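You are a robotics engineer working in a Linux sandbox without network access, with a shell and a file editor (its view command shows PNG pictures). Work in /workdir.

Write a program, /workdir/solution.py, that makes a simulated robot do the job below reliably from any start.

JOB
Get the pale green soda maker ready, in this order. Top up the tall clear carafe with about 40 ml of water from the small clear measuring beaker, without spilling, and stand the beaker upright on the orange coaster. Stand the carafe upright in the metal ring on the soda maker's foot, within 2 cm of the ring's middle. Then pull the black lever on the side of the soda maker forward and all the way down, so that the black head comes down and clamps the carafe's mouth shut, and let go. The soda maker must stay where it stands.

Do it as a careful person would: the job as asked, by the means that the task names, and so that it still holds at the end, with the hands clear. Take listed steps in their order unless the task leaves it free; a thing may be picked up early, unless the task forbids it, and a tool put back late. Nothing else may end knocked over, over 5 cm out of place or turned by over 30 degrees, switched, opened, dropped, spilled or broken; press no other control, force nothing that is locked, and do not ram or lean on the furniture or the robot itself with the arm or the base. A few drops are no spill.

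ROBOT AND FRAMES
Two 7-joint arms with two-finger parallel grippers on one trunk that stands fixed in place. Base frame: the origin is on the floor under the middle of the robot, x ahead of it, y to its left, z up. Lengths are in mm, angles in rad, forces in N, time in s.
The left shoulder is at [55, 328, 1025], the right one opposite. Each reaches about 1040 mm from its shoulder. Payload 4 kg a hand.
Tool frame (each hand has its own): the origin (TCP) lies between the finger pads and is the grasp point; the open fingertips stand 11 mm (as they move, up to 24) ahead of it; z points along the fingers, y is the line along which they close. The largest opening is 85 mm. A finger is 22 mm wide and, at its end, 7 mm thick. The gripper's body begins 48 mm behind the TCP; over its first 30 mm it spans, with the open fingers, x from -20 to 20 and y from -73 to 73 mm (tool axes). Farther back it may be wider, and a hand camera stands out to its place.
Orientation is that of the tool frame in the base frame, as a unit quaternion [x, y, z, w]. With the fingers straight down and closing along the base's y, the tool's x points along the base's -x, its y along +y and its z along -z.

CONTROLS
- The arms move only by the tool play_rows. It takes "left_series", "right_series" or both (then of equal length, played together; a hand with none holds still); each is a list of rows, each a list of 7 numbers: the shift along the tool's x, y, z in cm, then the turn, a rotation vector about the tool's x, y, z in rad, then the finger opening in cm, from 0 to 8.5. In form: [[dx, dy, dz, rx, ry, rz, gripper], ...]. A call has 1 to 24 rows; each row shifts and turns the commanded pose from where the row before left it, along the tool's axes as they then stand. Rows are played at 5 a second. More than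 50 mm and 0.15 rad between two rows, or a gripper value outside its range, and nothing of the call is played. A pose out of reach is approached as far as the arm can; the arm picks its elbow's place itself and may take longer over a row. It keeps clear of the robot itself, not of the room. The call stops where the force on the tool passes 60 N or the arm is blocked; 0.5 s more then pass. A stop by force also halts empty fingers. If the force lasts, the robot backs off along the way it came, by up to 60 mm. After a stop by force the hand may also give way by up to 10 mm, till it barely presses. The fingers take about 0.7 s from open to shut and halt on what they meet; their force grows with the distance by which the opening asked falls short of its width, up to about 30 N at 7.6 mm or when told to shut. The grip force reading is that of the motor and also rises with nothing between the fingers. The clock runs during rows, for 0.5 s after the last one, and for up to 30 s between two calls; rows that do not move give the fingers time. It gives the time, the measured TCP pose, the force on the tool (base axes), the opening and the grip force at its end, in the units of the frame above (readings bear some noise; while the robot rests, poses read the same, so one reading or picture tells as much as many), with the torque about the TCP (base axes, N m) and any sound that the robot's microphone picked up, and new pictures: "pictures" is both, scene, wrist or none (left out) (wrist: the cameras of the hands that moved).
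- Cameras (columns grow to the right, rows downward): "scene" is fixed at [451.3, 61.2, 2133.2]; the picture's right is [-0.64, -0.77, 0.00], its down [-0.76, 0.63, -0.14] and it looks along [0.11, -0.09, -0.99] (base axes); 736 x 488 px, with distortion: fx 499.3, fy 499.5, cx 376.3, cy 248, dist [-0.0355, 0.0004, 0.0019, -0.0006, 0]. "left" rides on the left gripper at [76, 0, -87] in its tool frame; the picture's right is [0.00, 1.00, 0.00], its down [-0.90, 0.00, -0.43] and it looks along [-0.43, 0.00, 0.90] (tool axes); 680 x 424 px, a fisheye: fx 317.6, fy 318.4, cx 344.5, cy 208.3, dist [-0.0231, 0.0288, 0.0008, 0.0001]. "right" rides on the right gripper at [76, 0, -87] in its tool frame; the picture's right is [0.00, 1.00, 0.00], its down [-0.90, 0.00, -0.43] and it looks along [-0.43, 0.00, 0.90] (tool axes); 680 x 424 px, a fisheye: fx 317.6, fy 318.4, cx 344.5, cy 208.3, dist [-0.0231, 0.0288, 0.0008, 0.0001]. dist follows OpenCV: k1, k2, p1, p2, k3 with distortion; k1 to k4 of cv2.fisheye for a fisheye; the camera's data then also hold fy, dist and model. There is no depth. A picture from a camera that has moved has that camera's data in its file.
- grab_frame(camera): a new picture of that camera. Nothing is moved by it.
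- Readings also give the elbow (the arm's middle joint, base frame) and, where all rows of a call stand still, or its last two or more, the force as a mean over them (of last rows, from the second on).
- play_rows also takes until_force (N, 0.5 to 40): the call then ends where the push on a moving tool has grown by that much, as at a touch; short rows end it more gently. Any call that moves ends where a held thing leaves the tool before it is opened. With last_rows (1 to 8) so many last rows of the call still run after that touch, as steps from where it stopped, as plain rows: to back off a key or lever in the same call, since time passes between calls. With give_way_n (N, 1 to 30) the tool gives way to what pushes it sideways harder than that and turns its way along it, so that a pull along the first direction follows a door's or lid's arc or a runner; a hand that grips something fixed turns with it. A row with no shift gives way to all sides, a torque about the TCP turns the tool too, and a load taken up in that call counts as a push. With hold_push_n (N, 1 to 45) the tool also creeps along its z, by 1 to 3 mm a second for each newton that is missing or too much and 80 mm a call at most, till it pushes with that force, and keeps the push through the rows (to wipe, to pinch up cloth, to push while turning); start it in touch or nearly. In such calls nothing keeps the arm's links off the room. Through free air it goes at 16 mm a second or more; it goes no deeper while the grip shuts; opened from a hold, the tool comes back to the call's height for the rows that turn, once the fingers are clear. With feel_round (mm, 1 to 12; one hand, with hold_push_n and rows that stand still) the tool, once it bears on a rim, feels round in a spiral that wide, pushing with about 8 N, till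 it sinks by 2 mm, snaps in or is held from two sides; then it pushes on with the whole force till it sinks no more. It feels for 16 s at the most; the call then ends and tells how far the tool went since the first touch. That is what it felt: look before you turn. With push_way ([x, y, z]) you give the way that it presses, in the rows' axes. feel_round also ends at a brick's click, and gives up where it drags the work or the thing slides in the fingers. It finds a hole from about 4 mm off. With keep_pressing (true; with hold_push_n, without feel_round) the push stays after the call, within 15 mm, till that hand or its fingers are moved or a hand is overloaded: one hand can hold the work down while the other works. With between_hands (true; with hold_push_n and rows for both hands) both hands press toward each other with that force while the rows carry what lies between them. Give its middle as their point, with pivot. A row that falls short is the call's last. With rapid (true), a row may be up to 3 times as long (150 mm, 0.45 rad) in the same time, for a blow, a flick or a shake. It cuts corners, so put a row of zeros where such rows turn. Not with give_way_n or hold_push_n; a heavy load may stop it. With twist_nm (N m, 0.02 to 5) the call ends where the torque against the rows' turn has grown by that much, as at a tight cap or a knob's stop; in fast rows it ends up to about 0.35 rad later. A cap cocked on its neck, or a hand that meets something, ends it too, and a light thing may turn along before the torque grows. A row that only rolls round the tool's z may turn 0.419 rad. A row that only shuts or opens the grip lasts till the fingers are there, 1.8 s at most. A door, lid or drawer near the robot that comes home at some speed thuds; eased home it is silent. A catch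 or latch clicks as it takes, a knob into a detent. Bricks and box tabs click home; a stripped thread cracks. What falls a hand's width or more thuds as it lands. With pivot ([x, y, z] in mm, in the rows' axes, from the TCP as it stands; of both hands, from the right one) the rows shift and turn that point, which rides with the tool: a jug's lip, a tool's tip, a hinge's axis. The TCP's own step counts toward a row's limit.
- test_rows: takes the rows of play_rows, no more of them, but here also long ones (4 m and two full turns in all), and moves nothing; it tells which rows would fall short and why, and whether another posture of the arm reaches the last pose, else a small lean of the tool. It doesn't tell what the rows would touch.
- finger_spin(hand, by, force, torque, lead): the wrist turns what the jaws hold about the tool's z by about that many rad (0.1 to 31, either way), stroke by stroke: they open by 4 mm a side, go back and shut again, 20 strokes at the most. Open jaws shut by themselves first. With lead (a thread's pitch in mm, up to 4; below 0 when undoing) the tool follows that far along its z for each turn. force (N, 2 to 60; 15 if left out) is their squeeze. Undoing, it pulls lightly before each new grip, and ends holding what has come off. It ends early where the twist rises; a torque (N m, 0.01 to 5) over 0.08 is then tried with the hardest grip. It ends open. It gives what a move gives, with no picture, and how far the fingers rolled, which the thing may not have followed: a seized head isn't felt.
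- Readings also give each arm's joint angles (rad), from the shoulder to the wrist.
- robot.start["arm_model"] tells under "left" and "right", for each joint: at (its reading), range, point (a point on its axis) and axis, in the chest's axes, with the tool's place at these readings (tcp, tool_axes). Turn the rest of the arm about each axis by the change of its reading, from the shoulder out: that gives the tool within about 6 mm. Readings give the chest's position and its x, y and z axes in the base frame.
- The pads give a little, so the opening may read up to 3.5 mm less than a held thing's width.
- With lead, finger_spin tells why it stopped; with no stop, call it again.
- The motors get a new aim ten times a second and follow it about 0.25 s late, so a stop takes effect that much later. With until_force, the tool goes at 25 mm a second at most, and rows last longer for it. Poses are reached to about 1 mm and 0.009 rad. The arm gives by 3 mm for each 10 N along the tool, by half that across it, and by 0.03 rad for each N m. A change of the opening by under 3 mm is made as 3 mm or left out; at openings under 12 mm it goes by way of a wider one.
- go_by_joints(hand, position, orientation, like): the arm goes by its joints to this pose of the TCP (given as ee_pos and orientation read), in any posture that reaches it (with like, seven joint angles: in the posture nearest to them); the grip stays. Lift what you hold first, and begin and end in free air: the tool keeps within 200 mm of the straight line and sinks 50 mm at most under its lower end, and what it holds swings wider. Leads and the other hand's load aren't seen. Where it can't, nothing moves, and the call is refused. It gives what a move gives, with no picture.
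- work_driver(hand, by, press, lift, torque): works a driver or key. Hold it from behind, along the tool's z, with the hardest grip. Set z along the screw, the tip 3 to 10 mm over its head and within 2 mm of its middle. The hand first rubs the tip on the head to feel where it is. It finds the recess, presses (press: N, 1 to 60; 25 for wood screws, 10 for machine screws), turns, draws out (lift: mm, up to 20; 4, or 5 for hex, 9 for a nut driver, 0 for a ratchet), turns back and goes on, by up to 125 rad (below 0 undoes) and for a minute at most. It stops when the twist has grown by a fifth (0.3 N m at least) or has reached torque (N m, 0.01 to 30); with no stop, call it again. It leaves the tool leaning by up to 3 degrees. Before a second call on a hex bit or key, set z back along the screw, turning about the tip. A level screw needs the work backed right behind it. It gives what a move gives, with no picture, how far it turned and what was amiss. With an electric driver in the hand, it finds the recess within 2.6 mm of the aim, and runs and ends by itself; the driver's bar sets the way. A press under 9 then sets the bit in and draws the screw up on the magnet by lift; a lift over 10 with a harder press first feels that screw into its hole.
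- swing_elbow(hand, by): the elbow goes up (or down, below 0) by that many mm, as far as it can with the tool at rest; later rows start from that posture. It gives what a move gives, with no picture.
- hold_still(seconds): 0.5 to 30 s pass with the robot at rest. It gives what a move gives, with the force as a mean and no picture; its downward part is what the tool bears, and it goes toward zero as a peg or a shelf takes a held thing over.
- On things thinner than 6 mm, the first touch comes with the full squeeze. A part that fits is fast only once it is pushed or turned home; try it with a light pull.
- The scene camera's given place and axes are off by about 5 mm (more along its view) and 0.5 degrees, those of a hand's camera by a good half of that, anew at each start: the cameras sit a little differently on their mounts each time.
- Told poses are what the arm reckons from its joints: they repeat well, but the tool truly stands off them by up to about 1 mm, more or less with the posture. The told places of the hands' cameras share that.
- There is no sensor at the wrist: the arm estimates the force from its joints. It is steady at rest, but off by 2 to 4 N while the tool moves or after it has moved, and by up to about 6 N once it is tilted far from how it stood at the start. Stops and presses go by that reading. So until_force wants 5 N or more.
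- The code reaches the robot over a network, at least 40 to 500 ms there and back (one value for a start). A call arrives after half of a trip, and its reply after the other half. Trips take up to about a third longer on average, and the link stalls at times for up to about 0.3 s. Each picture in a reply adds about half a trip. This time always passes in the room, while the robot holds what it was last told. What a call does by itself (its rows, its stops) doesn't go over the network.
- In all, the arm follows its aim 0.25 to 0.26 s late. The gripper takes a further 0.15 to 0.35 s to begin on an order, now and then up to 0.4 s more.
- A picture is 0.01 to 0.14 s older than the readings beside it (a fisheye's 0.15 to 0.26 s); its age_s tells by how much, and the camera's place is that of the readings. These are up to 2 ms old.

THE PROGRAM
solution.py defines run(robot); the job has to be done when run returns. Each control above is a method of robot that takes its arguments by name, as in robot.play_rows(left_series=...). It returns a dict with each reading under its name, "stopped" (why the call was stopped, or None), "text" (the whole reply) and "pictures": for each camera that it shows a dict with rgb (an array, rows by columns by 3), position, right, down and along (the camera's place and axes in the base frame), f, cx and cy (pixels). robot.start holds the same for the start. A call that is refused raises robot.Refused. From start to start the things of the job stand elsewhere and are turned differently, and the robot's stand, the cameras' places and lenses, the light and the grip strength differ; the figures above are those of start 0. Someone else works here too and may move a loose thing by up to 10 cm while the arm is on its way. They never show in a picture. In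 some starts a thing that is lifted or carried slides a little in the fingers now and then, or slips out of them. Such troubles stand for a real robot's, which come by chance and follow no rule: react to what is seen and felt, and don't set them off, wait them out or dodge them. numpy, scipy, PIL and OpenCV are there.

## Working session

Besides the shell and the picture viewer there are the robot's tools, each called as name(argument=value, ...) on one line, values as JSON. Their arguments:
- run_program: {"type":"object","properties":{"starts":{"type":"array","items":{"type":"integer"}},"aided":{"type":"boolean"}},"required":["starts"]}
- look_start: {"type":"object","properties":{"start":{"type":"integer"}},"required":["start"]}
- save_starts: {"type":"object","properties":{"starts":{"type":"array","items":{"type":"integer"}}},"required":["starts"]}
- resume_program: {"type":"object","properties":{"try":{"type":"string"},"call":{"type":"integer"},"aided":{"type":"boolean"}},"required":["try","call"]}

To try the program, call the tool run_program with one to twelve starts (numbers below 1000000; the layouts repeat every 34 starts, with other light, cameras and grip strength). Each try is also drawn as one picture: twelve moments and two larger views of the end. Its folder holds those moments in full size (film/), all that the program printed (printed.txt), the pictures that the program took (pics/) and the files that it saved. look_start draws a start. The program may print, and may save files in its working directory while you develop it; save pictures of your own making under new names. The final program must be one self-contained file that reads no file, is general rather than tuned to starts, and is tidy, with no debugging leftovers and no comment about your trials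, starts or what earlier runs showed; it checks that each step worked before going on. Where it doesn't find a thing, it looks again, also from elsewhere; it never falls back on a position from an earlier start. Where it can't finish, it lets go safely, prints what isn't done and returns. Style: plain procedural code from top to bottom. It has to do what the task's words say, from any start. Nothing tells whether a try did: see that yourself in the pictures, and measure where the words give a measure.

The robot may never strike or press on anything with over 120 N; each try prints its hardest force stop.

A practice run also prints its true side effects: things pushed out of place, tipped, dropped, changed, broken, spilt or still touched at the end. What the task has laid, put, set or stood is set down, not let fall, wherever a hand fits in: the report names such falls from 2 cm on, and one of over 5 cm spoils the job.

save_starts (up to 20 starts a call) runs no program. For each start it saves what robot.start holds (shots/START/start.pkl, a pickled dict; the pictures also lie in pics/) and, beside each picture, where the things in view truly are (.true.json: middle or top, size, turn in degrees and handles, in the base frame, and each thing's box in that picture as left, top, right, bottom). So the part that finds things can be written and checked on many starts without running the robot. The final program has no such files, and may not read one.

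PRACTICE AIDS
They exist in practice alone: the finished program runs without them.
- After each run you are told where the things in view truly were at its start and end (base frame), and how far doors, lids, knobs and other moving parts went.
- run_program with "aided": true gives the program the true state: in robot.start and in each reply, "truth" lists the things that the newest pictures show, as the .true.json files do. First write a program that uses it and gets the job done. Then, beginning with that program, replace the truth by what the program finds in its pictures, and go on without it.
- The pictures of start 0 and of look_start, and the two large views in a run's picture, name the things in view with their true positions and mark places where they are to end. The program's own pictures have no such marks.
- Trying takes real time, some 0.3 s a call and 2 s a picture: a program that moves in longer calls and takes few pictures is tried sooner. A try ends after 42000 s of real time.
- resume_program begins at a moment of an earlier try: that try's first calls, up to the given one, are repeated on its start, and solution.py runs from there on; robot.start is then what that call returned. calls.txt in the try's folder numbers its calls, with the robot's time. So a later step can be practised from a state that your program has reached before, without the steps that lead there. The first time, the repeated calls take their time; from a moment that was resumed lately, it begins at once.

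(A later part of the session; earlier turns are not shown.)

View /workdir/v/g53.png

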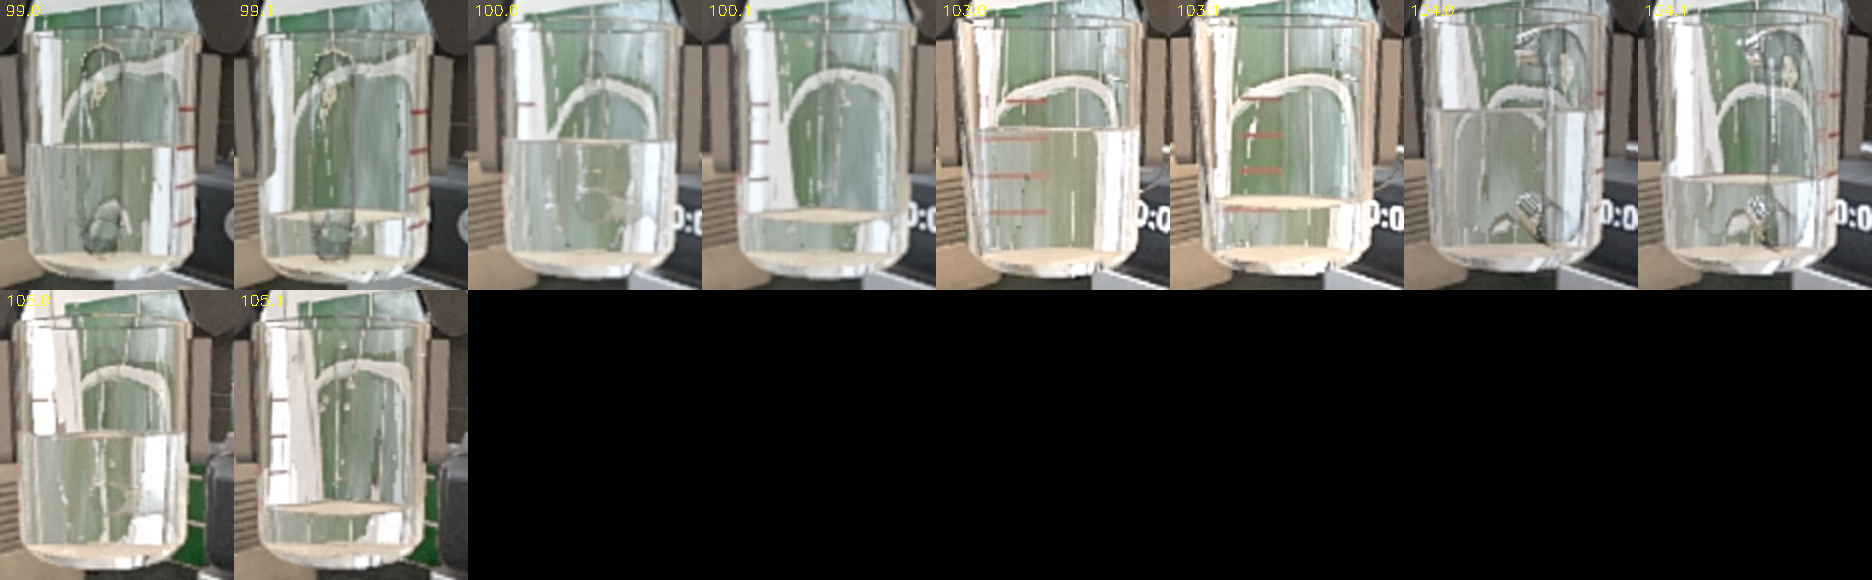

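View /workdir/v/g54.png

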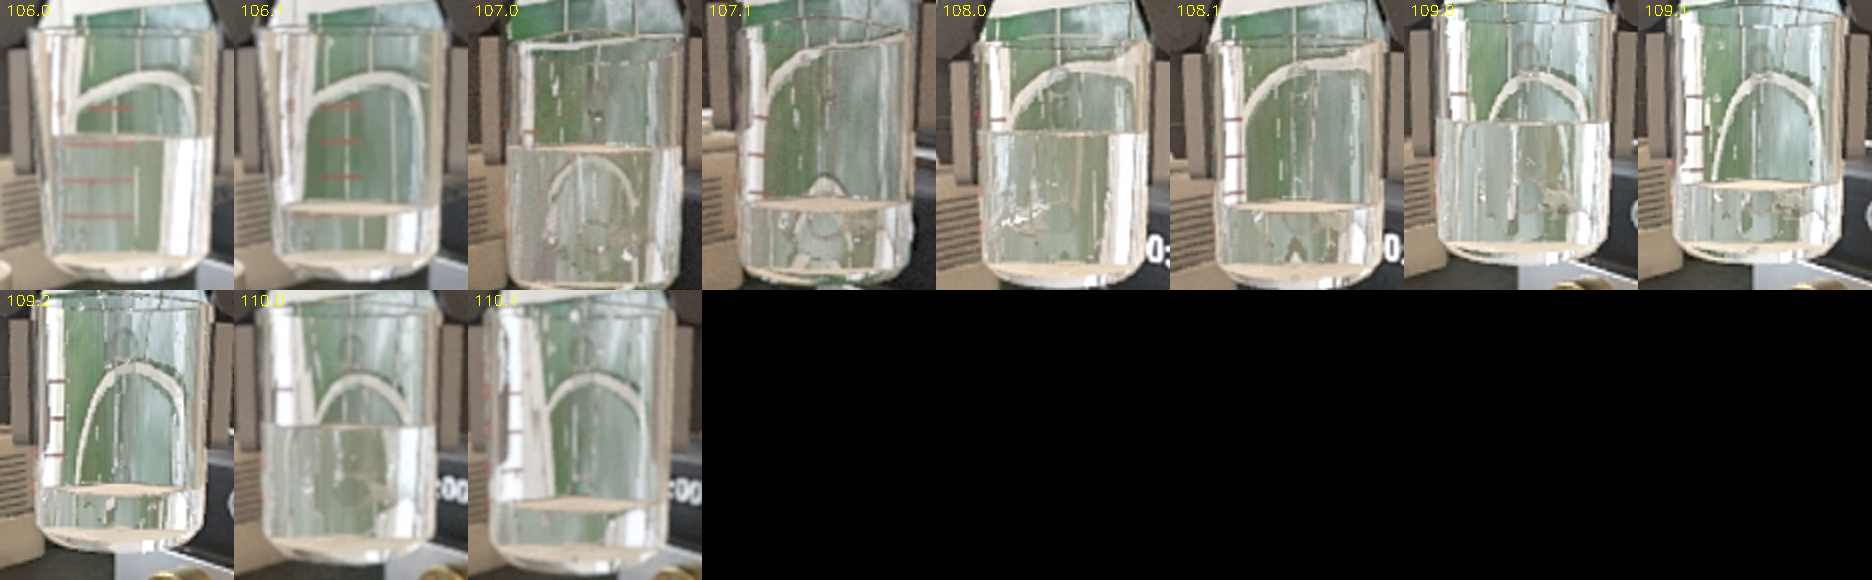

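View /workdir/v/ends.png

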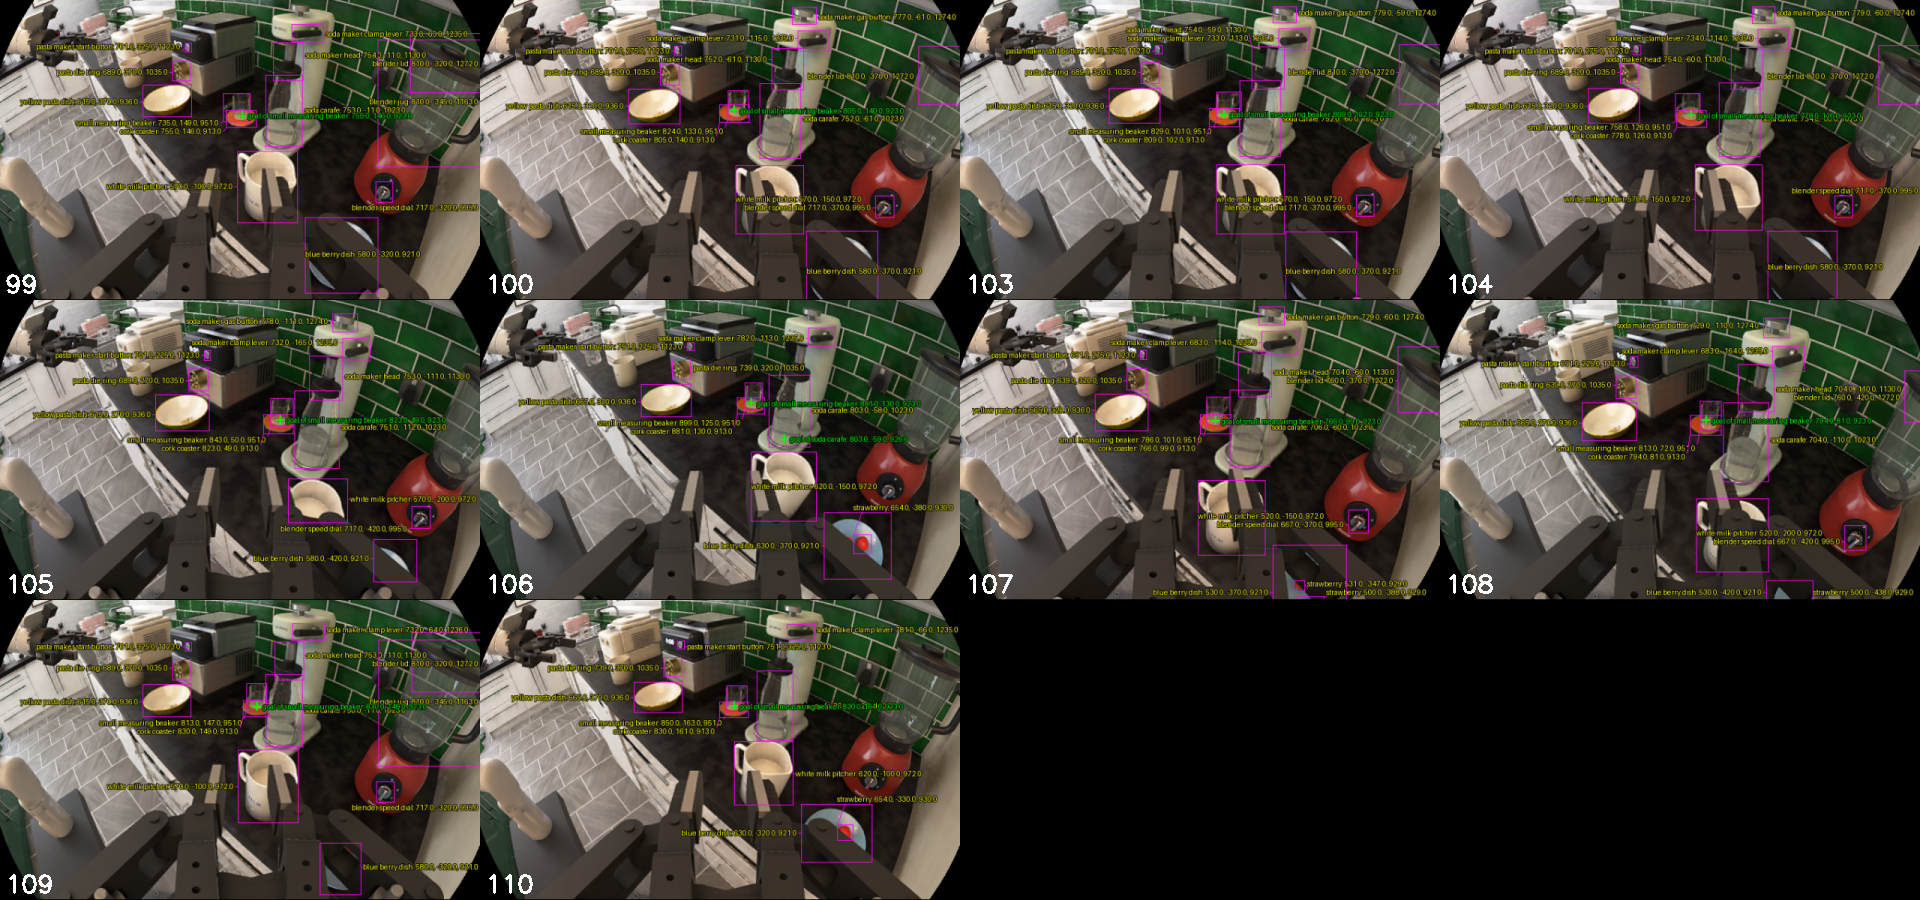

